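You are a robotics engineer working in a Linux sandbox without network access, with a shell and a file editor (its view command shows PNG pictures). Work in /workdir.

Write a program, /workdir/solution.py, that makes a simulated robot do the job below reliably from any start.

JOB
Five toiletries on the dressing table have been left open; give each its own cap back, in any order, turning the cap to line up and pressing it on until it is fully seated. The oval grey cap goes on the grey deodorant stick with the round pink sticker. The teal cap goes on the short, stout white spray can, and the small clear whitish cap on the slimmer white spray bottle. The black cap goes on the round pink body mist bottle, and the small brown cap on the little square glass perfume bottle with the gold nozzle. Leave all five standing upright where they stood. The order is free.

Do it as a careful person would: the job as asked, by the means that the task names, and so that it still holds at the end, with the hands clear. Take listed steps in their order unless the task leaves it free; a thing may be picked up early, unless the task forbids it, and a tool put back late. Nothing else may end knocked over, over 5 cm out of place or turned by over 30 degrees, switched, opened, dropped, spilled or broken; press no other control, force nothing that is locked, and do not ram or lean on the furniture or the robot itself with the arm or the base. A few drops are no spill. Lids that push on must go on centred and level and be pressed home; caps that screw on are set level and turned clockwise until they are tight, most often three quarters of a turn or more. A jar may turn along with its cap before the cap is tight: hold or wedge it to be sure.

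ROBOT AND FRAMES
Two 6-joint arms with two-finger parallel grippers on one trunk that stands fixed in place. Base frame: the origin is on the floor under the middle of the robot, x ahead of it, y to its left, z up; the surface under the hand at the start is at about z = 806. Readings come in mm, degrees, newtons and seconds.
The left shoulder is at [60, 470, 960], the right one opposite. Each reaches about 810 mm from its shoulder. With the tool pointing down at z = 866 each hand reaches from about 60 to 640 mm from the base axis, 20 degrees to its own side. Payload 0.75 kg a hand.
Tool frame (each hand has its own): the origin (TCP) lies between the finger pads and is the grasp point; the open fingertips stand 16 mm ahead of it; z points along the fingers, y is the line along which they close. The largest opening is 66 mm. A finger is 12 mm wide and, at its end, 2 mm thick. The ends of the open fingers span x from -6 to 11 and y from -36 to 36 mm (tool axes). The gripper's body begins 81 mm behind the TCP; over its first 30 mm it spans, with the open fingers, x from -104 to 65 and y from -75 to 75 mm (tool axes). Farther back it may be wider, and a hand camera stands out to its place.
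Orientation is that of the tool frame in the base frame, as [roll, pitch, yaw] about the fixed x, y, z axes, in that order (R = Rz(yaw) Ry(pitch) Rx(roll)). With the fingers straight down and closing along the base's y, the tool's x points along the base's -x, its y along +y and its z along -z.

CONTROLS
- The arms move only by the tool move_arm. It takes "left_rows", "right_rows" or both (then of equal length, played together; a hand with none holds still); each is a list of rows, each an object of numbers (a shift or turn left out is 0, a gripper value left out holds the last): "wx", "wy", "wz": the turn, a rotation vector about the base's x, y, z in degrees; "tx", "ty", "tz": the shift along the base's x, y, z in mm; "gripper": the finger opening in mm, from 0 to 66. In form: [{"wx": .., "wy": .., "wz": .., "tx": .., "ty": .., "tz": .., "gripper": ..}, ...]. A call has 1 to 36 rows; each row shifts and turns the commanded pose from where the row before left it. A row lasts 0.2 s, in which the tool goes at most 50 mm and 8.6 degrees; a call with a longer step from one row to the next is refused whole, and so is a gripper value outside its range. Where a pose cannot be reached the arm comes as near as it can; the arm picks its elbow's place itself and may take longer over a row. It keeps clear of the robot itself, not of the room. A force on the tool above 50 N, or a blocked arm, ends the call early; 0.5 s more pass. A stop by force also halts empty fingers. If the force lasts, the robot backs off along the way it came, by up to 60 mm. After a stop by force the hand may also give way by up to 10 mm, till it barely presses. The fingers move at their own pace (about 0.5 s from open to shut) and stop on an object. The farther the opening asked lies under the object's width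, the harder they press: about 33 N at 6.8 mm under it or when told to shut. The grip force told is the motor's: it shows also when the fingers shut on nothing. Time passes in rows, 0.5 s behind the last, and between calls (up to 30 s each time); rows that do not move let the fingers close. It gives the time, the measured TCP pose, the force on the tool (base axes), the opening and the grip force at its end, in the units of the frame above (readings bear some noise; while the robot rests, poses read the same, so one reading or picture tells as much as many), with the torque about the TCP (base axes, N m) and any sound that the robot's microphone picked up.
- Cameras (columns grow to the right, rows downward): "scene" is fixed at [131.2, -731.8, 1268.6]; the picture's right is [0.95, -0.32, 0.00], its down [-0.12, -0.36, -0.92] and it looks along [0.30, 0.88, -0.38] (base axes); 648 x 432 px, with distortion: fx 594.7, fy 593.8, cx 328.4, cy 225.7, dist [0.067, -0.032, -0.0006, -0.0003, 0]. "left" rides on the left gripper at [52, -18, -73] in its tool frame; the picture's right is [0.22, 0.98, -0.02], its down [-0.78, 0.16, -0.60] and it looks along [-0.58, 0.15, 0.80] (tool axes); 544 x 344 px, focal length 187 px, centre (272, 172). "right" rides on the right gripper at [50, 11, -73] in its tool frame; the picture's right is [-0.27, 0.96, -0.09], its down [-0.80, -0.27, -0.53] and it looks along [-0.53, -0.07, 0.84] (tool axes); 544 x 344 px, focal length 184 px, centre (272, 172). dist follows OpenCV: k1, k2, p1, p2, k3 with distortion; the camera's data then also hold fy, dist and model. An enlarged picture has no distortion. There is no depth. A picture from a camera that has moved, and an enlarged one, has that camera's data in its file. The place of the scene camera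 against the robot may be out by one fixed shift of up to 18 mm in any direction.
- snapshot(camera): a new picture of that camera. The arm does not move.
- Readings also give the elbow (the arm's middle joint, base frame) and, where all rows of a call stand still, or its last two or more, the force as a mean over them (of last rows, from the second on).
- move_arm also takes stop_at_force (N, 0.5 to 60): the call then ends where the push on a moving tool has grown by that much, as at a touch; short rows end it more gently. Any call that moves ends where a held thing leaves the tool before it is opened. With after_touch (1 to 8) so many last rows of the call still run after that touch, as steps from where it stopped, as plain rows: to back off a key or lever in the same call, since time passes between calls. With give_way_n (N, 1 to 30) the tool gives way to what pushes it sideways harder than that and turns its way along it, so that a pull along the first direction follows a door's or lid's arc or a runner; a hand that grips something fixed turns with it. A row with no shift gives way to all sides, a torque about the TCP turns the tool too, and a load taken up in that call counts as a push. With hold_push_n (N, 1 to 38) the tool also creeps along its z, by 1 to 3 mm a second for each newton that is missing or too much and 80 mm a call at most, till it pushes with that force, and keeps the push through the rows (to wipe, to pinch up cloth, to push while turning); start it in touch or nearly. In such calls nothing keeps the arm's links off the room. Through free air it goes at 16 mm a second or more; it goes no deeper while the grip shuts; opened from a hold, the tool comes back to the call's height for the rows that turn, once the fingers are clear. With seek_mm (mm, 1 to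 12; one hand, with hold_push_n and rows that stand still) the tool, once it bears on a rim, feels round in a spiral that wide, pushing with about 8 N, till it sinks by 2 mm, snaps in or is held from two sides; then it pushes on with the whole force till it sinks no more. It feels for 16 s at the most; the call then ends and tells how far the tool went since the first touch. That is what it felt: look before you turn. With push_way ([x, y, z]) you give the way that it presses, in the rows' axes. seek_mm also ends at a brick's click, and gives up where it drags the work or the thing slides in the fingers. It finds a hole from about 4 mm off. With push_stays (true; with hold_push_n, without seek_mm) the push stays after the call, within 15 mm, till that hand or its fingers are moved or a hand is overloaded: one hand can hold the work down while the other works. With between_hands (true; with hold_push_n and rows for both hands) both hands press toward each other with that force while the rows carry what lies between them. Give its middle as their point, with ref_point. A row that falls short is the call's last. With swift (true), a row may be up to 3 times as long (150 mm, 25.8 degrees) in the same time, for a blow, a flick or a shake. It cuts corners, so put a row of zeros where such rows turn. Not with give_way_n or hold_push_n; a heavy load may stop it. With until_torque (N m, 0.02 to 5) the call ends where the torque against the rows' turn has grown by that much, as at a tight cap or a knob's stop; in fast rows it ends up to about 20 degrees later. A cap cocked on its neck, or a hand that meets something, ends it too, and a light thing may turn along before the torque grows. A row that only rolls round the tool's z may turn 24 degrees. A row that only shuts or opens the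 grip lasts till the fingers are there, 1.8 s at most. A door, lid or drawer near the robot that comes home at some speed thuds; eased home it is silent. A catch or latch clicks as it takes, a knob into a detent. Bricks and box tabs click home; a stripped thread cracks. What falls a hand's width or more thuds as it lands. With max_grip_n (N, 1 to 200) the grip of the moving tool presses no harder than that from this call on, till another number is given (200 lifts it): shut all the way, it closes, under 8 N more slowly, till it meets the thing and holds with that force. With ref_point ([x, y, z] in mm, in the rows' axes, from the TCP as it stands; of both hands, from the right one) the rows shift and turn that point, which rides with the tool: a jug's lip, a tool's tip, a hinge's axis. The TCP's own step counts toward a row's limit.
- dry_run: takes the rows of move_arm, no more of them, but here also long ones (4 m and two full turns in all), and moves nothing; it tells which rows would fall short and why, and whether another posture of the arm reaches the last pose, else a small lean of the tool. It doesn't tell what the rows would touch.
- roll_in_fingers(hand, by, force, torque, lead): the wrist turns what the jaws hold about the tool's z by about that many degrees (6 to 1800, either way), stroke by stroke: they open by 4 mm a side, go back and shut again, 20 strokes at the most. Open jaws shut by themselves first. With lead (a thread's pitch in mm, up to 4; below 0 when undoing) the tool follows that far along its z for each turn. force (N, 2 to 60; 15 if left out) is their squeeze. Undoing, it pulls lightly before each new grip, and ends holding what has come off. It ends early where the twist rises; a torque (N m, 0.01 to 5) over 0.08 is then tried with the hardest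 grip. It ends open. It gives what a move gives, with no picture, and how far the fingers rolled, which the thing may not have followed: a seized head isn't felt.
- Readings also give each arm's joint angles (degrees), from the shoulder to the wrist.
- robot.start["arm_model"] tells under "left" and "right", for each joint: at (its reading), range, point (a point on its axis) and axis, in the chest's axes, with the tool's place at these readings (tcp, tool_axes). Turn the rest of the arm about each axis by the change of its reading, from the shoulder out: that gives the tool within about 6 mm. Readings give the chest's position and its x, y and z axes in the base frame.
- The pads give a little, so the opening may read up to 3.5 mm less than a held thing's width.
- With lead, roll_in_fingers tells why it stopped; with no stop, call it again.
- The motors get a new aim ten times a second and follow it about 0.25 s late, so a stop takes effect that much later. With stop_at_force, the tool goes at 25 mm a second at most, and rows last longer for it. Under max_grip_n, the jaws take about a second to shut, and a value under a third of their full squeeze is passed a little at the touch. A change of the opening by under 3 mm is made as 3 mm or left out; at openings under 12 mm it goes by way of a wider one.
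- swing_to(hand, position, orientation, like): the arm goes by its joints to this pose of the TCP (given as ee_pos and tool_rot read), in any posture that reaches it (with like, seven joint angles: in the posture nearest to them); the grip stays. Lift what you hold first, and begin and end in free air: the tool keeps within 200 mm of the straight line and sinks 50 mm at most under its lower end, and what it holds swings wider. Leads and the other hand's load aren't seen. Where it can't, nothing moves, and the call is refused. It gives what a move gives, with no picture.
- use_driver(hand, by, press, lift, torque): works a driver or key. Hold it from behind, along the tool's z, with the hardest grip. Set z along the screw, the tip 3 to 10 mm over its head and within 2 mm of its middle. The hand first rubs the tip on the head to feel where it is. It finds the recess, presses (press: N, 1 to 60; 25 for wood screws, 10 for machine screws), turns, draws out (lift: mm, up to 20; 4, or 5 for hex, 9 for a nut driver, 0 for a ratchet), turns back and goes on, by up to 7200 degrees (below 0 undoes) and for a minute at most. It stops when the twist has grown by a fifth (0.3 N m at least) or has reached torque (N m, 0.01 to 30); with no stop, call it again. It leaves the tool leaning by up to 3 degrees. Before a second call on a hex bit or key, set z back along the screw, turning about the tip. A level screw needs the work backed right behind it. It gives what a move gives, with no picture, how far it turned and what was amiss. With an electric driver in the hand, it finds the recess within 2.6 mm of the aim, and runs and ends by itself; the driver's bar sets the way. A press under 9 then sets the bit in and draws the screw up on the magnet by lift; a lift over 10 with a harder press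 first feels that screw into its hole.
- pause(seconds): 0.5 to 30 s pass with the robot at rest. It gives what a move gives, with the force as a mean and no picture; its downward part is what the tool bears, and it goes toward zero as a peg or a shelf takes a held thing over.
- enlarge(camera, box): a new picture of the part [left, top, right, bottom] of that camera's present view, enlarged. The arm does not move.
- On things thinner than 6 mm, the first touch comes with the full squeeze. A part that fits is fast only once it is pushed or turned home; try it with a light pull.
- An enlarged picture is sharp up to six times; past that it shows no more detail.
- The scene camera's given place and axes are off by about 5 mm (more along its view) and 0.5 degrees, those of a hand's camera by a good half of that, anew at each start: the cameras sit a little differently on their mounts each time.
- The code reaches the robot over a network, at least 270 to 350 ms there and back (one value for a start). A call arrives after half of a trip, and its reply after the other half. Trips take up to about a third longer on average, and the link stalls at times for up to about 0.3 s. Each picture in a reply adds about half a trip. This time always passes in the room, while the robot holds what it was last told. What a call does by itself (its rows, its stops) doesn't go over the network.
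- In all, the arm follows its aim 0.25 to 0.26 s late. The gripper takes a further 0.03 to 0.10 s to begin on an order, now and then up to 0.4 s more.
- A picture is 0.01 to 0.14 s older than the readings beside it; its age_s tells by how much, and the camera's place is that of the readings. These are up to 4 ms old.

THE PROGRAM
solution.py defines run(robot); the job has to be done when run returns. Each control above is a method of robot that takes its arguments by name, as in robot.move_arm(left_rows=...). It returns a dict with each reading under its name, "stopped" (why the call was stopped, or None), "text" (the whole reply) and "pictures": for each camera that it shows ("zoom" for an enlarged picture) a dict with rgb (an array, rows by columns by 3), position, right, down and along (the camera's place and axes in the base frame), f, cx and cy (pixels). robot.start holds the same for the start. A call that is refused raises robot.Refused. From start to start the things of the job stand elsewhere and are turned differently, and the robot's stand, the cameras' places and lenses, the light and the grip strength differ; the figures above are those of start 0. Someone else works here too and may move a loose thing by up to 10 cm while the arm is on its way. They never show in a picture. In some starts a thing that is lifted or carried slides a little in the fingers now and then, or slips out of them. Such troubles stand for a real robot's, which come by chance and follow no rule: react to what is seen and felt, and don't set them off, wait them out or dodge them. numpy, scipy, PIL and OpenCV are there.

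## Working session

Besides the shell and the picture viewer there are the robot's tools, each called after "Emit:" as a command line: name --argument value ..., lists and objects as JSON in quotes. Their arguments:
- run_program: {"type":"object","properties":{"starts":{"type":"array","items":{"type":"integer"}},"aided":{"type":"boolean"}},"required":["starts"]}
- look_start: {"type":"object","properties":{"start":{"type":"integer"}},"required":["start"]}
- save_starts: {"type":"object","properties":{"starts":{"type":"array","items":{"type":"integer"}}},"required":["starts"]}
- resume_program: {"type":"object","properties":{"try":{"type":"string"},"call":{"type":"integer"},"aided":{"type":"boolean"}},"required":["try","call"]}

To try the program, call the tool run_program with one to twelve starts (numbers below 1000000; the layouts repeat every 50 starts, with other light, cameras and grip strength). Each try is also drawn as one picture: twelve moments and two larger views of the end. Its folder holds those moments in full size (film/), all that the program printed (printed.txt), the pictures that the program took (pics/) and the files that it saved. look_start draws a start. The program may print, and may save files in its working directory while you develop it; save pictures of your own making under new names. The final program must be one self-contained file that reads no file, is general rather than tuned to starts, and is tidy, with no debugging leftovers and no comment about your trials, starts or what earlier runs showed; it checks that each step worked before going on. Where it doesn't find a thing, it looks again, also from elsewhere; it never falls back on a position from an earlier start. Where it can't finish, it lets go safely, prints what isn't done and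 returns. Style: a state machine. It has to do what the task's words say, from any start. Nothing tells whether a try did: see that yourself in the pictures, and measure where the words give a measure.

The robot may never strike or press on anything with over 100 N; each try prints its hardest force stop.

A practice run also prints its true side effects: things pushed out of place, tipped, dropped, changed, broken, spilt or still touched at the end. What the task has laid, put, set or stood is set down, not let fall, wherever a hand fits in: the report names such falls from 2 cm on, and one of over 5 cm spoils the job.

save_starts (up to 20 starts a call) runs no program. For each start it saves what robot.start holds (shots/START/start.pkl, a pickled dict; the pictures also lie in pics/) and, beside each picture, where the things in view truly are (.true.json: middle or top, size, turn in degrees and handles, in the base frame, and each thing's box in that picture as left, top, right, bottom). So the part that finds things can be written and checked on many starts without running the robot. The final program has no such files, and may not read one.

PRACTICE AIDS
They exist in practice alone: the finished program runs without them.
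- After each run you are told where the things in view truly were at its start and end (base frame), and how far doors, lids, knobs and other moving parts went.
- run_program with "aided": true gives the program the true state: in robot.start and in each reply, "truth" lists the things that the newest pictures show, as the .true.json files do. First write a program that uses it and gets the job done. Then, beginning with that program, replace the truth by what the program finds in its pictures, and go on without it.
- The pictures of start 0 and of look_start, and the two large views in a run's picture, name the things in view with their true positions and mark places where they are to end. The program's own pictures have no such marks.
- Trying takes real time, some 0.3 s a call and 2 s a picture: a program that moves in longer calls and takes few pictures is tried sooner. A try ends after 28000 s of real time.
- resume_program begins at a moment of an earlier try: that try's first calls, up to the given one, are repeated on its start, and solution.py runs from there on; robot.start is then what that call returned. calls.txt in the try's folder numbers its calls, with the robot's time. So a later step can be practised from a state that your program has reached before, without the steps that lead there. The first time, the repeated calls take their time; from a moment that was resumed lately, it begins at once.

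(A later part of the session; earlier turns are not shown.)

View /workdir/dev/m.png

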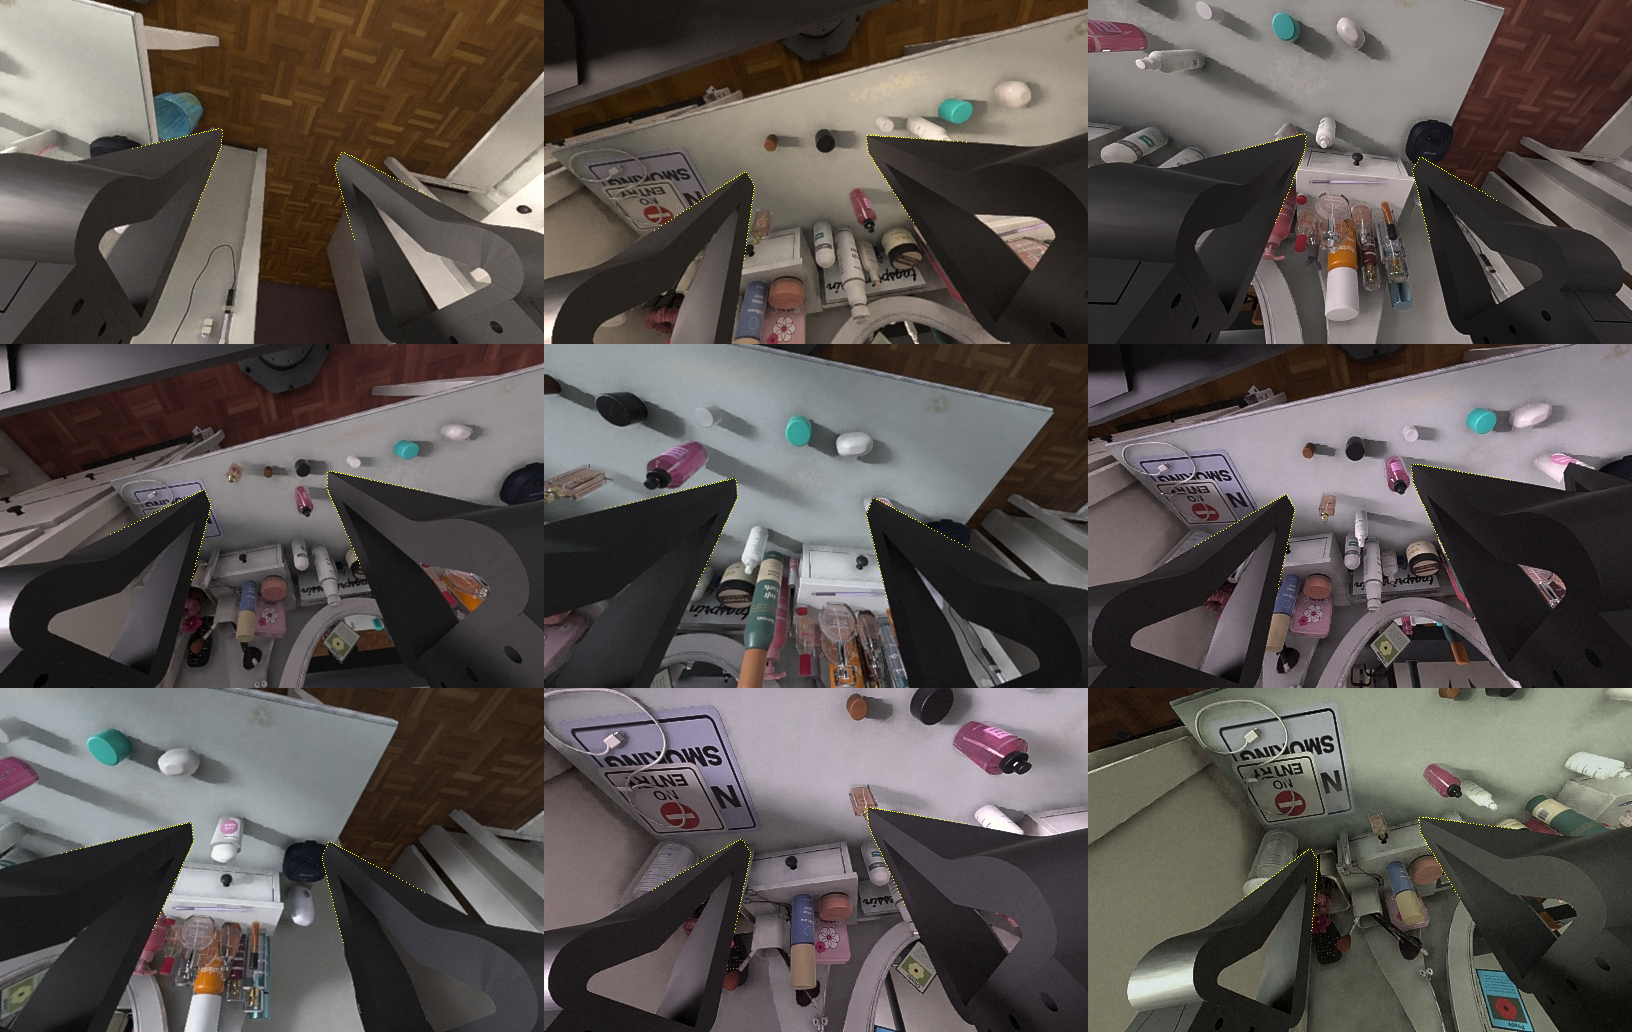

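```bash
cd /workdir; ls; ls dev; cat dev/build.py; cat dev/p1_arm.py
```

```text
dev
pics
runs
shots
solution.py
start0
__pycache__
build.py
fit0.py
kin.py
lay.py
m.png
m_left.png
m_right.png
m_scene.png
mont.py
off.py
p1_arm.py
p2_view.py
p3_things.py
p5_plan.py
rec.py
sfm0.py
simple.py
sol.py
stiff.py
stiff2.py
stiff3.py
stiff4.py
summ.py
t1.py
t10.py
t11.py
t2.py
t3.py
t4.py
t5.py
t6.py
t7.py
t8.py
t9.py
truth11.pkl
truth2.pkl
truth20.pkl
truth25.pkl
truth4.pkl
truth9.pkl
xp.py
import glob
open('/workdir/dev/sol.py','w').write(''.join(open(f).read() for f in sorted(glob.glob('/workdir/dev/p[0-9]_*.py'))).rstrip()+'\n')
import cv2
import numpy as np
from scipy.optimize import least_squares
from scipy.sparse import coo_matrix
from scipy.sparse.csgraph import connected_components
from scipy.spatial import ConvexHull
from scipy.spatial.transform import Rotation

UP = np.array([0.0, 0.0, 1.0])


class Trouble(Exception):
    """A step did not work out."""


# ---------------------------------------------------------------- kinematics

SHOULDER = {"left": np.array([60.0, 470.0, 960.0]), "right": np.array([60.0, -470.0, 960.0])}
UPPER_ARM = np.array([59.55, 0.0, 300.0])
FOREARM = 300.0
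HAND = 199.7
JOINT_LOW = np.radians([-120, -60, 27, -120, 10, -165])
JOINT_HIGH = np.radians([120, 67, 160, 120, 121, 165])
FRICTION_LAG = np.radians([0.08, 0.95, 0.38, 0.10, 0.06, 0.10])
STIFFNESS = np.array([300.0, 220.0, 380.0, 200.0, 200.0, 100.0])  # N m a radian
NIMBLE = np.array([1.0, 0.0, 0.0, 1.0, 1.0, 0.0])  # joints with little friction, for fine corrections
OPEN = 66.0


def turn(axis, angle):
    """Rotation matrix about the x, y or z axis (0, 1, 2); radians."""
    c, s = np.cos(angle), np.sin(angle)
    i, j = (axis + 1) % 3, (axis + 2) % 3
    rot = np.eye(3)
    rot[i, i], rot[i, j], rot[j, i], rot[j, j] = c, -s, s, c
    return rot


def from_rotvec(vec):
    return cv2.Rodrigues(np.asarray(vec, float))[0]


def to_rotvec(rot):
    return Rotation.from_matrix(rot).as_rotvec()


def unit(vec):
    return vec / (np.linalg.norm(vec, axis=-1, keepdims=True) + 1e-12)


def eased(rows):
    """Shares of a way, row by row, for a move that starts and ends softly."""
    return (1 - np.cos(np.linspace(0, np.pi, int(rows) + 3)[1:])) / 2


def attitude(heading, lean):
    """Tool axes for fingers that lean from straight down toward a heading; degrees."""
    return turn(2, np.radians(heading)) @ turn(1, np.radians(180 - lean))


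def chain(side, q):
    """The tool's place and axes, and a point on and the direction of each joint's axis."""
    upper = turn(2, q[0]) @ turn(1, q[1])
    fore = upper @ turn(1, q[2])
    rolled = fore @ turn(2, q[3])
    rot = rolled @ turn(1, q[4]) @ turn(2, q[5])
    elbow = SHOULDER[side] + upper @ UPPER_ARM
    wrist = elbow + FOREARM * fore[:, 2]
    points = np.array([SHOULDER[side], SHOULDER[side], elbow, wrist, wrist, wrist])
    axes = np.array([UP, upper[:, 1], upper[:, 1], fore[:, 2], rolled[:, 1], rot[:, 2]])
    return wrist + HAND * rot[:, 2], rot, points, axes


def forward(side, q):
    return chain(side, q)[:2]


def inverse(side, pos, rot):
    """Joint angles, elbow up, for a tool pose; a pose too far off gives a straight elbow."""
    wrist = pos - HAND * rot[:, 2] - SHOULDER[side]
    upper, kink = np.linalg.norm(UPPER_ARM), np.arctan2(UPPER_ARM[0], UPPER_ARM[2])
    waist = np.arctan2(wrist[1], wrist[0])
    bend = np.arccos(np.clip((wrist @ wrist - upper**2 - FOREARM**2) / (2 * upper * FOREARM), -1, 1))
    lift = np.arctan2(np.hypot(*wrist[:2]), wrist[2])
    lift -= np.arctan2(FOREARM * np.sin(bend), upper + FOREARM * np.cos(bend))
    hand = (turn(2, waist) @ turn(1, lift + bend)).T @ rot
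    return np.array([waist, lift - kink, bend + kink, np.arctan2(hand[1, 2], hand[0, 2]),
                     np.arccos(np.clip(hand[2, 2], -1, 1)), np.arctan2(hand[2, 1], -hand[2, 0])])


def levers(side, q):
    """Joint torques (N m) with which the tool pushes straight down by one newton."""
    pos, _, points, axes = chain(side, q)
    return -np.cross(axes, pos - points)[:, 2] / 1000


class Arm:
    """One arm: moves the true tool pose along straight lines, allowing for joint friction.

    errors holds what the calibration found: joint offsets (6), sag of four joints under the
    arm's weight (4), and the shift (3) and turn (3) of the camera on its bracket.
    """

    ERROR_SIZES = np.r_[np.radians([0.2, 0.4, 0.5, 2.5, 2.5, 2.5, 0.8, 1.0, 2.0, 2.0]),
                        [3.0] * 3, np.radians([0.35] * 3)]

    def __init__(self, robot, side):
        self.robot, self.side = robot, side
        self.errors = np.zeros(len(self.ERROR_SIZES))
        self.way = np.zeros(6)
        self.trim = np.zeros(6)
        self.note(robot.start)
        self.aim = self.read_pose
        pos, rot = self.read_pose
        picture = robot.start["pictures"][side]
        self.mount = rot.T @ (picture["position"] - pos), rot.T @ camera_axes(picture)

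    def note(self, reply):
        side = self.side
        self.read_pose = (np.array(reply[side + "_ee_pos"]),
                          Rotation.from_euler("xyz", reply[side + "_tool_rot"], degrees=True).as_matrix())
        self.q = inverse(side, *self.read_pose)
        self.force = np.array(reply[side + "_force"])
        self.width = reply[side + "_grip_width"]
        self.heard = reply.get("heard")

    def offsets(self, q):
        return self.errors[:6] + np.r_[0, self.errors[6:10], 0] * levers(self.side, q)

    def pose(self, q=None):
        """The true tool pose at the present, or the given, joint readings."""
        q = self.q if q is None else q
        return forward(self.side, q + self.offsets(q))

    def camera_mount(self):
        return self.mount[0] + self.errors[10:13], from_rotvec(self.errors[13:16]) @ self.mount[1]

    def joints_for(self, pos, rot):
        q = inverse(self.side, pos, rot)
        return q - self.offsets(q)

    def reaches(self, pos, rot):
        q = self.joints_for(pos, rot)
        return bool(np.all((q > JOINT_LOW) & (q < JOINT_HIGH)))

    def play(self, rows, **options):
        for first in range(0, len(rows), 36):
            reply = self.robot.move_arm(**{self.side + "_rows": rows[first:first + 36]}, **options)
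            self.note(reply)
            if reply["stopped"]:
                self.aim, self.way = self.read_pose, np.zeros(6)
                raise Trouble(f"the {self.side} arm was stopped: {reply['stopped']}")

    def send(self, aims, grip=None):
        """Play joint aims as rows of move_arm."""
        rows = []
        for q in aims:
            pos, rot = forward(self.side, q)
            step = np.r_[pos - self.aim[0], np.degrees(to_rotvec(rot @ self.aim[1].T))]
            parts = int(max(np.linalg.norm(step[:3]) / 48, np.linalg.norm(step[3:]) / 8.3)) + 1
            row = dict(zip(("tx", "ty", "tz", "wx", "wy", "wz"), (step / parts).tolist()))
            if grip is not None:
                row["gripper"] = float(grip)
            rows += [row] * parts
            self.aim = pos, rot
        self.play(rows)

    def follow(self, path, grip=None):
        """Go through joint angles, each aim leading by the lag that friction gives its joint."""
        aims, last = [], self.q
        for q in path:
            moves = np.abs(q - last) > np.radians(0.1)
            self.way = np.where(moves, np.sign(q - last), self.way)
            last = np.where(moves, q, last)
            aims.append(q + self.way * FRICTION_LAG)
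        self.send(aims + aims[-1:], grip)
        (pos, rot), (read_pos, read_rot) = forward(self.side, path[-1]), self.read_pose
        self.aim = self.aim[0] + read_pos - pos, read_rot @ rot.T @ self.aim[1]
        self.trim = np.zeros(6)

    def move(self, pos, rot, pace=20.0, grip=None):
        """Go along a straight line; pace is mm a row."""
        here, axes = self.pose()
        spin = to_rotvec(rot @ axes.T)
        shares = eased(max(np.linalg.norm(pos - here) / pace, np.linalg.norm(spin) / np.radians(5)))
        self.follow([self.joints_for(here + s * (pos - here), from_rotvec(s * spin) @ axes) for s in shares], grip)

    def travel(self, pos, rot, grip=None):
        """Go by the joints, which keeps the wrist from flipping, without sinking on the way."""
        here, goal, path = self.pose()[0], self.joints_for(pos, rot), []
        for s in eased(max(np.linalg.norm(pos - here) / 25, np.abs(goal - self.q).max() / np.radians(5))):
            place, axes = self.pose(self.q + s * (goal - self.q))
            path.append(self.joints_for(np.r_[place[:2], here[2] + s * (pos[2] - here[2])], axes))
        self.follow(path, grip)

    def edge_to(self, pos, rot, push=0.0):
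        """One small step of a descent, pressing down with push newtons; sideways misses are trimmed out."""
        q = self.joints_for(pos, rot)
        begin = inverse(self.side, *self.aim)
        end = q + self.way * FRICTION_LAG + self.trim + push * levers(self.side, q) / STIFFNESS
        self.send([begin + s * (end - begin) for s in (0.4, 0.8, 1.0)])
        tcp, _, points, axes = chain(self.side, self.q)
        miss = (pos - self.pose()[0])[:2]
        self.trim += 0.6 * np.linalg.pinv(np.cross(axes, tcp - points)[:, :2].T * NIMBLE) @ miss
        return np.linalg.norm(miss)

    def relax(self):
        """Take the push off whatever the tool bears on."""
        begin, self.way = inverse(self.side, *self.aim), np.zeros(6)
        self.send([begin + s * (self.q - begin) for s in eased(2)])

    def grip(self, width, force=200):
        self.play([{"gripper": float(width)}], max_grip_n=force)

    def look(self):
        return View(self, self.robot.snapshot(camera=self.side)["pictures"][self.side])
```

```bash
cd /workdir; cat dev/p2_view.py
```

```text
# ------------------------------------------------------------------ pictures

FINGER = np.array([(x, y, z) for z, xs, ys in ((17, (-7, 7), (-1, 4)), (-52, (-27, 27), (-1, 20)),
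                                              (-66, (-27, 27), (-1, 26))) for x in xs for y in ys], float)
FINGER_FACES = ConvexHull(FINGER).equations


def crosses(faces, eye, points):
    """Which of the lines from the eye to the points pass through a convex solid."""
    at_eye, at_end = faces[:, :3] @ eye + faces[:, 3], points @ faces[:, :3].T + faces[:, 3]
    share = at_eye / (at_eye - at_end + 1e-9)
    enter = np.where(at_eye > 0, np.where(at_end > 0, 2, share), 0).max(1, initial=0)
    return enter < np.where((at_eye <= 0) & (at_end > 0), share, 1).min(1, initial=1)


def camera_axes(picture):
    return Rotation.from_matrix(np.c_[picture["right"], picture["down"], picture["along"]]).as_matrix()


class View:
    """A picture of a hand camera, with the camera's true pose as far as it is calibrated."""

    def __init__(self, arm, picture):
        self.arm, self.rgb, self.width = arm, picture["rgb"], arm.width
        self.focal = picture["f"]
        self.centre = np.array([picture["cx"], picture["cy"]]) - 0.5
        rot = camera_axes(picture) @ arm.mount[1].T
        self.q = inverse(arm.side, picture["position"] - rot @ arm.mount[0], rot)
        self.keypoints = self.smoothed = None
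        self.place()

    def place(self):
        self.tool = pos, rot = self.arm.pose(self.q)
        shift, axes = self.arm.camera_mount()
        self.pos, self.rot = pos + rot @ shift, rot @ axes

    def project(self, points):
        local = (points - self.pos) @ self.rot
        return local[..., :2] / np.maximum(local[..., 2:], 1.0) * self.focal + self.centre

    def rays(self, pixels):
        return unit(np.c_[(pixels - self.centre) / self.focal, np.ones(len(pixels))]) @ self.rot.T

    def clear_of_fingers(self, margin=0):
        """A mask that is 1 where the fingers do not hide the room."""
        mask = np.ones(self.rgb.shape[:2], np.uint8)
        pos, rot = self.tool
        for sign in (1, -1):
            corners = (FINGER + [0, self.width / 2, 0]) * [1, sign, 1]
            hull = cv2.convexHull(self.project(corners @ rot.T + pos).round().astype(np.int32))
            cv2.fillConvexPoly(mask, hull, 0)
        return cv2.erode(mask, np.ones((2 * margin + 1,) * 2, np.uint8))

    def sees(self, points, thing):
        """Which points of a thing lie in the picture, hidden neither by a finger nor by the cap in the hand."""
        pixels = self.project(points)
        seen = np.all((pixels > 3) & (pixels < np.array(self.rgb.shape[1::-1]) - 4), 1)
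        if thing.name != "fingers":
            pos, rot = self.tool
            for sign in (1, -1):
                eye, ends = ((p - pos) @ rot * [1, sign, 1] - [0, self.width / 2, 0] for p in (self.pos, points))
                seen &= ~crosses(FINGER_FACES, eye, ends + 5 * unit(eye - ends))
        return seen

    def smooth(self):
        if self.smoothed is None:
            self.smoothed = cv2.GaussianBlur(self.rgb.astype(np.float32), None, 0.8)
        return self.smoothed

    def edges_near(self, pixels, normals, reach):
        """For each pixel the best edge within reach along its normal, and how plain it is, from 0 to 1."""
        if not len(pixels):
            return pixels, np.zeros(0)
        across = np.arange(-np.ceil(reach) - 1, np.ceil(reach) + 1.1, 0.5)
        lines = pixels[:, None] + across[:, None] * normals[:, None]
        sideways = 1.5 * (normals[:, ::-1] * [1, -1])[:, None]
        strips = np.array([cv2.remap(self.smooth(), (lines + k * sideways).astype(np.float32), None, cv2.INTER_LINEAR,
                                     borderMode=cv2.BORDER_REPLICATE) for k in (-1, 0, 1)])
        mean = strips.mean(0)
        rise = np.sum((mean[:, 2:] - mean[:, :-2]) ** 2, -1)
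        askew = np.sum((strips[2] - strips[0])[:, 1:-1] ** 2, -1) / 9
        plain = (rise / (rise + 8 * askew + 6))[:, 1:-1]
        before, here, after = (np.sqrt(rise[:, k:rise.shape[1] - 2 + k]) for k in range(3))
        across = across[2:-2]
        plain *= (here >= before) & (here > after)
        best = np.arange(len(pixels)), np.argmax(plain * here**0.4 * np.exp(-0.7 * (across / reach) ** 2), 1)
        finer = 0.25 * (before - after)[best] / np.minimum((before + after - 2 * here)[best], -1e-6)
        return pixels + (across[best[1]] + np.clip(finer, -0.25, 0.25))[:, None] * normals, plain[best]

    def features(self):
        """SIFT features, taken in a stereographic copy, which keeps shapes at the wide edges."""
        if self.keypoints is None:
            def source(pixels):
                flat = (pixels - [320, 240]) / 300
                return flat / (1 - np.sum(flat**2, -1, keepdims=True) / 4) * self.focal + self.centre

            lookup = source(np.dstack(np.meshgrid(np.arange(640), np.arange(480)))).astype(np.float32)
            grey = (255 * (cv2.cvtColor(self.rgb, cv2.COLOR_RGB2GRAY) / 255) ** 0.6).astype(np.uint8)
            grey = cv2.remap(grey, lookup, None, cv2.INTER_CUBIC, borderMode=cv2.BORDER_REPLICATE)
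            mask = cv2.remap(self.clear_of_fingers(4), lookup, None, cv2.INTER_NEAREST)
            sift = cv2.SIFT_create(1000, contrastThreshold=0.008, enable_precise_upscale=True)
            found, codes = sift.detectAndCompute(grey, cv2.erode(mask, np.ones((9, 9), np.uint8)))
            codes = np.zeros((0, 128), np.float32) if codes is None else codes
            self.keypoints = (source(np.array([k.pt for k in found]).reshape(-1, 2)),
                              np.sqrt(codes / codes.sum(1, keepdims=True)))
            self.sizes = np.array([k.size for k in found])
        return self.keypoints


# --------------------------------------------------------------- calibration

def match_features(a, b, gate):
    """Pairs of features that look alike and whose rays meet within gate (radians)."""
    (pixels_a, codes_a), (pixels_b, codes_b) = a.features(), b.features()
    if min(len(pixels_a), len(pixels_b)) < 2:
        return np.zeros((0, 2), int)
    planes = unit(np.cross(b.pos - a.pos, a.rays(pixels_a)))
    alike = (codes_a @ codes_b.T) * (np.abs(planes @ b.rays(pixels_b).T) < gate)
    i, j = np.arange(len(pixels_a)), alike.argmax(1)
    best, mutual = alike[i, j], alike.argmax(0)[j] == i
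    alike[i, j] = 0
    good = mutual & (best > 0.92) & (1 - best < 0.55 * (1 - alike.max(1)))
    return np.c_[i, j][good]


def triangulate(origins, rays, track):
    """For each track the point nearest to its rays, and how firmly they fix it."""
    across = np.eye(3) - rays[:, :, None] * rays[:, None, :]
    gather = coo_matrix((np.ones(len(track)), (track, np.arange(len(track))))).tocsr()
    normal = (gather @ across.reshape(-1, 9)).reshape(-1, 3, 3) + 1e-9 * np.eye(3)
    moment = gather @ (across @ origins[:, :, None])[:, :, 0]
    return np.linalg.solve(normal, moment[:, :, None])[:, :, 0], normal


def calibrate(arms, views):
    """Find the arms' errors that make the views agree; gives the points seen in the room."""
    first = np.cumsum([0] + [len(v.features()[0]) for v in views])
    owner = np.repeat(np.arange(len(views)), np.diff(first))
    pixel = 1 / views[0].focal

    def all_rays():
        return np.array([v.pos for v in views])[owner], np.vstack([v.rays(v.features()[0]) for v in views])

    def all_matches(gate):
        return np.vstack([match_features(a, b, gate) + first[[i, j]]
                          for i, a in enumerate(views) for j, b in enumerate(views[:i])
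                          if 25 < np.linalg.norm(a.pos - b.pos) < 330]).T

    def adjust(misfit, scale):
        def residuals(x):
            for arm, errors in zip(arms, x.reshape(len(arms), -1)):
                arm.errors = errors * Arm.ERROR_SIZES
            for view in views:
                view.place()
            off = misfit() / scale
            return np.r_[np.sign(off) * np.sqrt(np.log1p(off**2)), x]

        begin = np.concatenate([arm.errors / Arm.ERROR_SIZES for arm in arms])
        res = least_squares(residuals, begin, ftol=1e-4, max_nfev=20)
        residuals(res.x); global COV; COV = np.linalg.inv(res.jac.T @ res.jac)

    def ray_gaps():
        origins, rays = all_rays()
        return np.sum(unit(np.cross(origins[right] - origins[left], rays[left])) * rays[right], 1)

    def point_gaps():
        origins, rays = (part[used] for part in all_rays())
        return unit(triangulate(origins, rays, track)[0][track] - origins) - rays

    if not any(arm.errors.any() for arm in arms):
        left, right = all_matches(0.15)
        if len(left) < 200:
            raise Trouble("the hand cameras show too little to calibrate the arms")
        for scale in (6, 1.5):
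            adjust(ray_gaps, scale * pixel)
    left, right = all_matches(8 * pixel)
    close = np.abs(ray_gaps()) < 1.5 * pixel
    links = coo_matrix((np.ones(close.sum()), (left[close], right[close])), (len(owner),) * 2)
    label = connected_components(links, directed=False)[1]
    used = np.arange(len(owner))
    for limit in (3, 1.3):
        while True:
            used = used[np.bincount(label[used])[label[used]] >= 3]
            track = np.unique(label[used], return_inverse=True)[1]
            gaps = np.linalg.norm(point_gaps(), axis=1)
            worst = np.zeros(len(track))
            np.maximum.at(worst, track, gaps)
            if worst.max() <= limit * pixel:
                break
            used = used[gaps <= np.maximum(0.8 * worst[track], limit * pixel)]
        adjust(lambda: point_gaps().ravel(), 0.4 * pixel)
    global DBG; DBG = (np.linalg.norm(point_gaps(), axis=1) / pixel, np.concatenate([v.sizes for v in views])[used], owner[used], point_gaps())
    points, firmness = triangulate(*(part[used] for part in all_rays()), track)
    return points[np.linalg.eigvalsh(firmness)[:, 0] > 0.01]
```

```bash
cd /workdir; cat dev/p3_things.py; cat dev/p5_plan.py
```

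```text
# -------------------------------------------------------------------- things

def loft(*rings, squareness=2.0):
    """Corners of a convex solid through rings (height, half length[, half width])."""
    angles = np.linspace(0, 2 * np.pi, 32, endpoint=False)
    circle = np.c_[np.cos(angles), np.sin(angles)]
    circle = np.sign(circle) * np.abs(circle) ** (2 / squareness)
    return np.vstack([np.c_[circle * ring[1:], np.full(len(angles), ring[0])] for ring in rings])


# Each shape is a list of convex parts, from the top down, at its usual size.
SHAPES = {
    "perfume bottle": [loft((78.8, 5.45), (86.4, 5.45), (87.3, 4.4)),
                       loft((65.6, 6.7), (72.8, 6.7), (73.6, 5.9)),
                       loft((0.8, 16.0, 10.4), (62.0, 16.0, 10.4), (65.2, 14.2, 9.4), squareness=10)],
    "body mist": [loft((102.1, 5.35), (109.9, 5.35), (110.7, 4.4)),
                  loft((88.0, 10.4), (96.2, 10.4), (97.0, 10.0)),
                  loft((0, 16.2), (3.6, 18.3), (81.5, 18.5), (88.0, 12.0))],
    "spray bottle": [loft((98.5, 5.6), (105.5, 5.6), (106.5, 5.3)),
                     loft((83.3, 7.3), (92.5, 7.3), (93.1, 6.5)),
                     loft((0, 12.3), (3.3, 13.6), (75.1, 13.6), (83.4, 7.9))],
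    "spray can": [loft((92.2, 5.75), (99.5, 5.75), (100.3, 5.3)),
                  loft((79.0, 8.95), (86.4, 8.95), (86.9, 8.3)),
                  loft((0, 16.0), (3.3, 17.35), (75.1, 17.35), (77.6, 14.9))],
    "deodorant stick": [loft((72.7, 18.2, 8.7), (87.0, 18.8, 8.2), (92.6, 16.4, 7.5), (98.2, 7.3, 3.7), squareness=2.5),
                        loft((72.7, 24.45, 14.3), squareness=2.5),
                        loft((1.0, 21.8, 12.8), (72.7, 24.45, 14.4), squareness=2.5)],
    "brown cap": [loft((0, 10.35), (28.4, 10.35), (29.9, 9.2))],
    "black cap": [loft((0, 16.8), (32.7, 16.8), (34.2, 15.3))],
    "clear cap": [loft((29.8, 10.2)), loft((0, 10.2), (29.5, 10.2)), loft((0, 11.15), (29.4, 11.15), (30.7, 10.0))],
    "teal cap": [loft((0, 17.35), (34.1, 17.35), (36.0, 15.5))],
    "oval cap": [loft((0, 24.6, 14.4), (20.3, 25.2, 14.7), (26.9, 22.1, 12.8), (34.3, 10.0, 5.5), squareness=2.5)],
}
PAIRS = {"brown cap": "perfume bottle", "black cap": "body mist", "clear cap": "spray bottle",
         "teal cap": "spray can", "oval cap": "deodorant stick"}


class Thing:
    """A shape with a state: its foot (3), yaw, tilt (2), and the logs of its width and height scales."""

    def __init__(self, name, state, parts=None):
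        self.name, self.state = name, np.array(state, float)
        self.parts = parts or SHAPES[name]

    @property
    def foot(self):
        return self.state[:3]

    @property
    def size(self):
        return np.ptp(np.vstack(self.parts), axis=0) * np.exp(self.state[[6, 6, 7]])

    @property
    def top(self):
        return self.world(np.array([0, 0, self.parts[0][:, 2].max()]))

    def world(self, points, state=None):
        state = self.state if state is None else state
        rot = from_rotvec([state[4], state[5], 0]) @ turn(2, state[3])
        return (points * np.exp(state[[6, 6, 7]])) @ rot.T + state[:3]

    def outline(self, view, spacing):
        """Points of the shape, about spacing mm apart, on its outline in a view, and their normals there."""
        spacing *= view.focal / np.linalg.norm(self.top - view.pos)
        points, normals, covers = [], [], []
        for part in self.parts:
            pixels = view.project(self.world(part))
            ring = cv2.convexHull(pixels.astype(np.float32), returnPoints=False)[:, 0]
            after = np.roll(ring, -1)
            sides = pixels[after] - pixels[ring]
            outward = unit(sides[:, ::-1] * [1, -1])
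            ends = np.r_[0, np.cumsum(np.linalg.norm(sides, axis=1))]
            count = int(np.clip(ends[-1] / spacing, 8, 300))
            along = np.interp((np.arange(count) + 0.5) / count * ends[-1], ends, np.arange(len(ends)))
            side, share = along.astype(int), (along % 1)[:, None]
            places = pixels[ring[side]] + share * sides[side]
            bare = np.ones(count, bool)
            for directions, bounds in covers:
                bare &= (places @ directions.T - bounds).max(1) > 0.5
            covers.append((outward, np.sum(outward * pixels[ring], 1)))
            points.append((part[ring[side]] * (1 - share) + part[after[side]] * share)[bare])
            normals.append(outward[side][bare])
        return np.vstack(points), np.vstack(normals)

    def edges(self, view, reach, spacing):
        """Outline points in sight, their normals, the edges within reach mm of them, and how plain these are."""
        points, normals = self.outline(view, spacing)
        seen = view.sees(self.world(points), self)
        points, normals = points[seen], normals[seen]
        scale = view.focal / np.linalg.norm(self.top - view.pos)
        return (points, normals, *view.edges_near(view.project(self.world(points)), normals, 1.5 + reach * scale), scale)

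    def fit(self, views, leeway, reaches=(4, 2.5, 1.5, 0.8), spacing=2.0):
        """Draw the outline onto the edges in the views; leeway is how far each state value may give.

        Gives the share of the outline that then lies on an edge.
        """
        begin, steps = self.state.copy(), np.diag(leeway) * 1e-3
        for reach in reaches:
            found = [self.edges(view, reach, spacing) for view in views]
            if sum(len(f[0]) for f in found) < 12:
                return 0.0
            points, normals, edges, plain = (np.concatenate([f[k] for f in found]) for k in range(4))
            owner = np.repeat(np.arange(len(views)), [len(f[0]) for f in found])
            slack = 0.5 + 0.4 * reach * np.array([f[4] for f in found])[owner]

            def gaps(state):
                places = self.world(points, state)
                pixels = np.vstack([view.project(places[owner == k]) for k, view in enumerate(views)])
                return np.sum((pixels - edges) * normals, 1) / slack

            off = gaps(self.state)
            slopes = np.array([gaps(self.state + step) - off for step in steps]).T * 1e3
            for _ in range(4):
                weights = 0.3 * plain / (1 + off**2) ** 1.5
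                change = -np.linalg.solve(slopes.T * weights @ slopes + np.eye(len(begin)),
                                          slopes.T @ (weights * off) + (self.state - begin) / leeway)
                self.state, off = self.state + change * leeway, off + slopes @ change
        return float(np.mean(plain * np.exp(-off**2 / 2)))


def leeway(place=0.0, height=0.0, yaw=0.0, tilt=0.0, size=0.0):
    """How far a fit may move a thing: mm, mm, degrees, degrees and a share of its size."""
    return np.array([place, place, height, np.radians(yaw), np.radians(tilt), np.radians(tilt), size, size]) + 1e-6


# ------------------------------------------------------------------ planning

PINCH = np.array([0.0, 0.0, 6.0])  # the point of the pads that is laid on a cap's axis


def hand_balls(width):
    """The hand as balls (x, y, z, radius) in the tool frame."""
    half = width / 2
    side = [(0, half + 2, 11, 7), (0, half + 4, -6, 11), (8, half + 8, -25, 12), (-8, half + 8, -25, 12),
            (16, half + 15, -45, 15), (-16, half + 15, -45, 15), (0, half + 15, -66, 20),
            (10, 65, -88, 16), (-10, 65, -88, 16), (12, 40, -90, 17), (-12, 40, -90, 17),
            (55, 13, -85, 16), (-100, 12, -112, 18), (-75, 12, -123, 18)]
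    middle = [(28, 0, -90, 14), (-48, 0, -124, 18), (0, 0, -115, 32), (0, 0, -160, 44), (0, 0, -205, 46)]
    return np.vstack([side, np.multiply(side, [1, -1, 1, 1]), middle])


def clearance(pos, rot, width, columns):
    """The least gap between the hand and upright columns (x, y, top, radius)."""
    balls = hand_balls(width)
    apart = (balls[:, :3] @ rot.T + pos)[:, None] - columns[:, :3]
    sideways = np.linalg.norm(apart[..., :2], axis=-1) - columns[:, 3]
    return (np.hypot(np.maximum(sideways, 0), np.maximum(apart[..., 2], 0)) - balls[:, 3:]).min()


def bearing(arm, point):
    return np.degrees(np.arctan2(*(point[:2] - SHOULDER[arm.side][:2])[::-1]))


def best_heading(arm, point, top, lean, width, columns, yaw=None, straight=1.0):
    """Cost and heading of the best way to bring the pinch down on a point from the height top."""
    outward = bearing(arm, point)
    sways = np.arange(-105, 106, 15) if yaw is None else (yaw - outward) % 180 - np.array([0, 180])
    best = np.inf, outward
    for sway in sways:
        rot = attitude(outward + sway, lean)
        low = point - rot @ PINCH
        high = np.r_[low[:2], top]
        if arm.reaches(low, rot) and arm.reaches(high, rot):
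            q = np.degrees(arm.joints_for(low, rot))
            gap = clearance(low, rot, width, columns)
            cost = (max(0, 30 - gap) / 10) ** 3 + (max(0, 35 - q[4]) / 10) ** 2 + (max(0, 60 - q[2]) / 15) ** 2
            cost += straight * (sway / 60) ** 2 * (0.3 + lean / 20)
            best = min(best, (cost, outward + sway))
    return best
```

```bash
cd /workdir; cat dev/rec.py dev/xp.py dev/off.py; cat dev/t7.py
```

```text
import pickle, numpy as np, cv2, os
class Rec:
    """Wraps the robot, logs every call."""
    def __init__(s,robot):
        s.r=robot; s.start=robot.start; s.Refused=robot.Refused
        s.f=open('log.pkl','wb'); s.n=0
        s.dump('start',{},robot.start); s.truth=robot.start.get('truth')
    def dump(s,name,kw,r):
        r=dict(r); ps={}
        for c,p in r.get('pictures',{}).items():
            p=dict(p); p['png']=cv2.imencode('.png',p.pop('rgb'))[1]; ps[c]=p
        r['pictures']=ps
        pickle.dump((name,kw,r),s.f); s.f.flush()
    def note(s,**kw):
        pickle.dump(('note',kw,{}),s.f); s.f.flush()
    def __getattr__(s,name):
        fn=getattr(s.r,name)
        def call(**kw):
            r=fn(**kw); s.n+=1; s.dump(name,kw,r)
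            if 'truth' in r: s.truth=r['truth']
            return r
        return call
def load(path):
    out=[]
    with open(os.path.join(path,'log.pkl'),'rb') as f:
        while True:
            try: e=pickle.load(f)
            except EOFError: break
            for p in e[2].get('pictures',{}).values():
                p['rgb']=cv2.imdecode(p.pop('png'),1)
            out.append(e)
    return out
import numpy as np, sys, time, pickle, glob
sys.path.insert(0,'/workdir/dev')
from rec import Rec, load
from sol import *
np.set_printoptions(precision=2,suppress=True,linewidth=200)
class X:
    def __init__(s,robot):
        s.r=Rec(robot); sys.stdout=open('out.txt','w',1)
        s.T={}
        s.arms={k:Arm(s.r,k) for k in ('left','right')}
        for st in (2,4,9,11,20,25):
            d=pickle.load(open(f'/workdir/shots/{st}/start.pkl','rb'))
            if np.allclose(d['left_ee_pos'],robot.start['left_ee_pos'],atol=1) and np.allclose(d['right_ee_pos'],robot.start['right_ee_pos'],atol=1):
                s.st=st
                E,P=pickle.load(open(f'/workdir/runs/009_start{st}/cal.pkl','rb'))
                for a,e in zip(s.arms.values(),E): a.errors=e
        s.T=pickle.load(open(f'/workdir/dev/truth{s.st}.pkl','rb'))
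        s.z0=s.T['pink body mist']['foot_top_z'][0]
    def upd(s):
        for t in s.r.truth: s.T[t['name']]=t
    def show(s,*names):
        s.upd();seen={t['name'] for t in s.r.truth}
        return ' '.join(f"[{n[:5]} {s.T[n]['centre']} t{s.T[n]['tilt']} y{s.T[n]['yaw']}{'' if n in seen else '?'}]" for n in names)
    def zoom(s,cam,p,size):
        if cam=='scene':
            c=s.r.start['pictures']['scene'];l=(p-np.array(c['position']))@camera_axes(c);f=c['f'];u=l[:2]/l[2]*f+[c['cx'],c['cy']];W,H=648,432
        else:
            a=s.arms[cam];pos,rot=a.pose();sh,ax=a.camera_mount();c=s.r.start['pictures'][cam];f=c['f']
            l=(p-pos-rot@sh)@(rot@ax);u=l[:2]/l[2]*f+[c['cx'],c['cy']];W,H=544,344
        h=min(H,max(H/6,size/l[2]*f));w=h*W/H
        x0=np.clip(u[0]-w/2,0,W-w);y0=np.clip(u[1]-h/2,0,H-h)
        return s.r.enlarge(camera=cam,box=[int(x0),int(y0),int(x0+w),int(y0+h)])
    def settle(s,a,p,R,tol=0.5,n=6):
        for i in range(n):
            e=a.pose()[0]-p;er=np.degrees(to_rotvec(a.pose()[1]@R.T))
            print('   settle',e,er,np.degrees(a.joints_for(p,R)-a.q))
            if np.hypot(*e[:2])<tol and abs(e[2])<2.5: break
            a.follow([a.joints_for(p,R)])
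    def head(s,a,p):
        d=p-SHOULDER[a.side];return np.degrees(np.arctan2(d[1],d[0]))
import sys,time,pickle,os; sys.path.insert(0,'/workdir/dev')
from rec import load
from sol import *
np.set_printoptions(precision=2,suppress=True,linewidth=200)
class Fake:
    def __init__(s,start): s.start=start
def replay(path):
    L=load(path);rb=Fake(L[0][2]);arms={s:Arm(rb,s) for s in ('left','right')};V=[];T={}
    for i,(n,kw,r) in enumerate(L):
        for t in r.get('truth',[]): T.setdefault(t['name'],t)
        if 'left_ee_pos' in r:
            for a in arms.values(): a.note(r)
        if n in('snapshot','enlarge') and kw['camera']!='scene':
            V.append(View(arms[kw['camera']],list(r['pictures'].values())[0]));V[-1].i=i;V[-1].kind=n
    return list(arms.values()),V,T,L
def grid(ims,cols,out='/workdir/dev/m.png',scale=1):
    ims=list(ims)
    while len(ims)%cols: ims.append(ims[0]*0)
    M=np.vstack([np.hstack(ims[i:i+cols]) for i in range(0,len(ims),cols)])
    if scale!=1: M=cv2.resize(M,None,fx=scale,fy=scale,interpolation=cv2.INTER_AREA)
    cv2.imwrite(out,M[...,::-1] if M.ndim==3 else M)
def survey(s,run='009'):
    arms,V,T,L=replay(f'/workdir/runs/{run}_start{s}')
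    E,P=pickle.load(open(f'/workdir/runs/009_start{s}/cal.pkl','rb'))
    for a,e in zip(arms,E): a.errors=e
    for v in V: v.place()
    return arms,V,T,P
NAMES=['square perfume bottle','pink body mist','small face mist','dry shampoo can','deodorant stick']
TN=dict(zip(['perfume bottle','body mist','spray bottle','spray can','deodorant stick','brown cap','black cap','clear cap','teal cap','oval cap'],NAMES+[n+' cap' for n in NAMES]))
def true_thing(T,name):
    t=T[TN[name]];th=Thing(name,[*t['centre'][:2],t['foot_top_z'][0],np.radians(t['yaw']),0,0,0,0])
    h=th.parts[1][:,2].max() if name in list(TN)[:4] else th.size[2]
    th.state[6:]=np.log([t['size'][0]/th.size[0],t['size'][2]/h]);return th
def draw(v,th,im=None,col=(255,255,0),sp=1.5):
    im=v.rgb.copy() if im is None else im
    p,n=th.outline(v,sp);w=th.world(p)
    for u,s in zip(v.project(w),v.sees(w,th)):
        if 0<=u[0]<im.shape[1]-1 and 0<=u[1]<im.shape[0]-1: im[int(round(u[1])),int(round(u[0]))]=col if s else (255,0,0)
    return im
def crop(v,th,S=300,sp=1.5):
    px=v.project(th.world(np.vstack(th.parts)));c=(px.min(0)+px.max(0))/2;k=S/(np.ptp(px,axis=0).max()*1.2);o=c-S/2/k
    im=cv2.warpAffine(v.rgb,np.array([[k,0,-k*o[0]],[0,k,-k*o[1]]]),(S,S),flags=cv2.INTER_CUBIC)
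    p,n=th.outline(v,sp);w=th.world(p)
    for u,s in zip((v.project(w)-o)*k,v.sees(w,th)): cv2.circle(im,tuple(int(t*16) for t in u),12,(255,255,0) if s else (255,0,0),-1,cv2.LINE_AA,4)
    return im
from off import *
ims=[]
for s in (2,4,9,11,20,25):
    arms,V,T,P=survey(s);V=V[:18];z0=T[NAMES[1]]['foot_top_z'][0];t0=time.time()
    G=[]
    for v in V:
        g=np.log(cv2.cvtColor(v.rgb,cv2.COLOR_RGB2GRAY).astype(np.float32)+10)
        G.append(np.clip((cv2.GaussianBlur(g,None,1.0)-cv2.GaussianBlur(g,None,2.5))/0.01,-1,1)*v.clear_of_fingers(6))
    top=V[0].tool[0][2];Z=np.arange(top-450,top-150,2.);S=[]
    for z in Z:
        W=[]
        for v,g in zip(V,G):
            K=np.array([[v.focal,0,v.centre[0]],[0,v.focal,v.centre[1]],[0,0,1]])
            H=K@v.rot.T@np.c_[[2,0,0],[0,2,0],np.array([240,-330,z])-v.pos]
            W.append(cv2.warpPerspective(g,H,(130,380),flags=cv2.INTER_LINEAR|cv2.WARP_INVERSE_MAP))
        W=np.array(W);S.append((W.sum(0)**2-(W**2).sum(0)).sum()/((np.abs(W).sum(0)**2-(W**2).sum(0)).sum()))
    S=np.array(S);k=S.argmax();zz=Z[k]+2*.5*(S[k-1]-S[k+1])/(S[k-1]-2*S[k]+S[k+1])
    print(s,z0,round(zz-z0,1),round(time.time()-t0,1),S[k-10:k+24:2].round(2),np.median(S).round(2))
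```

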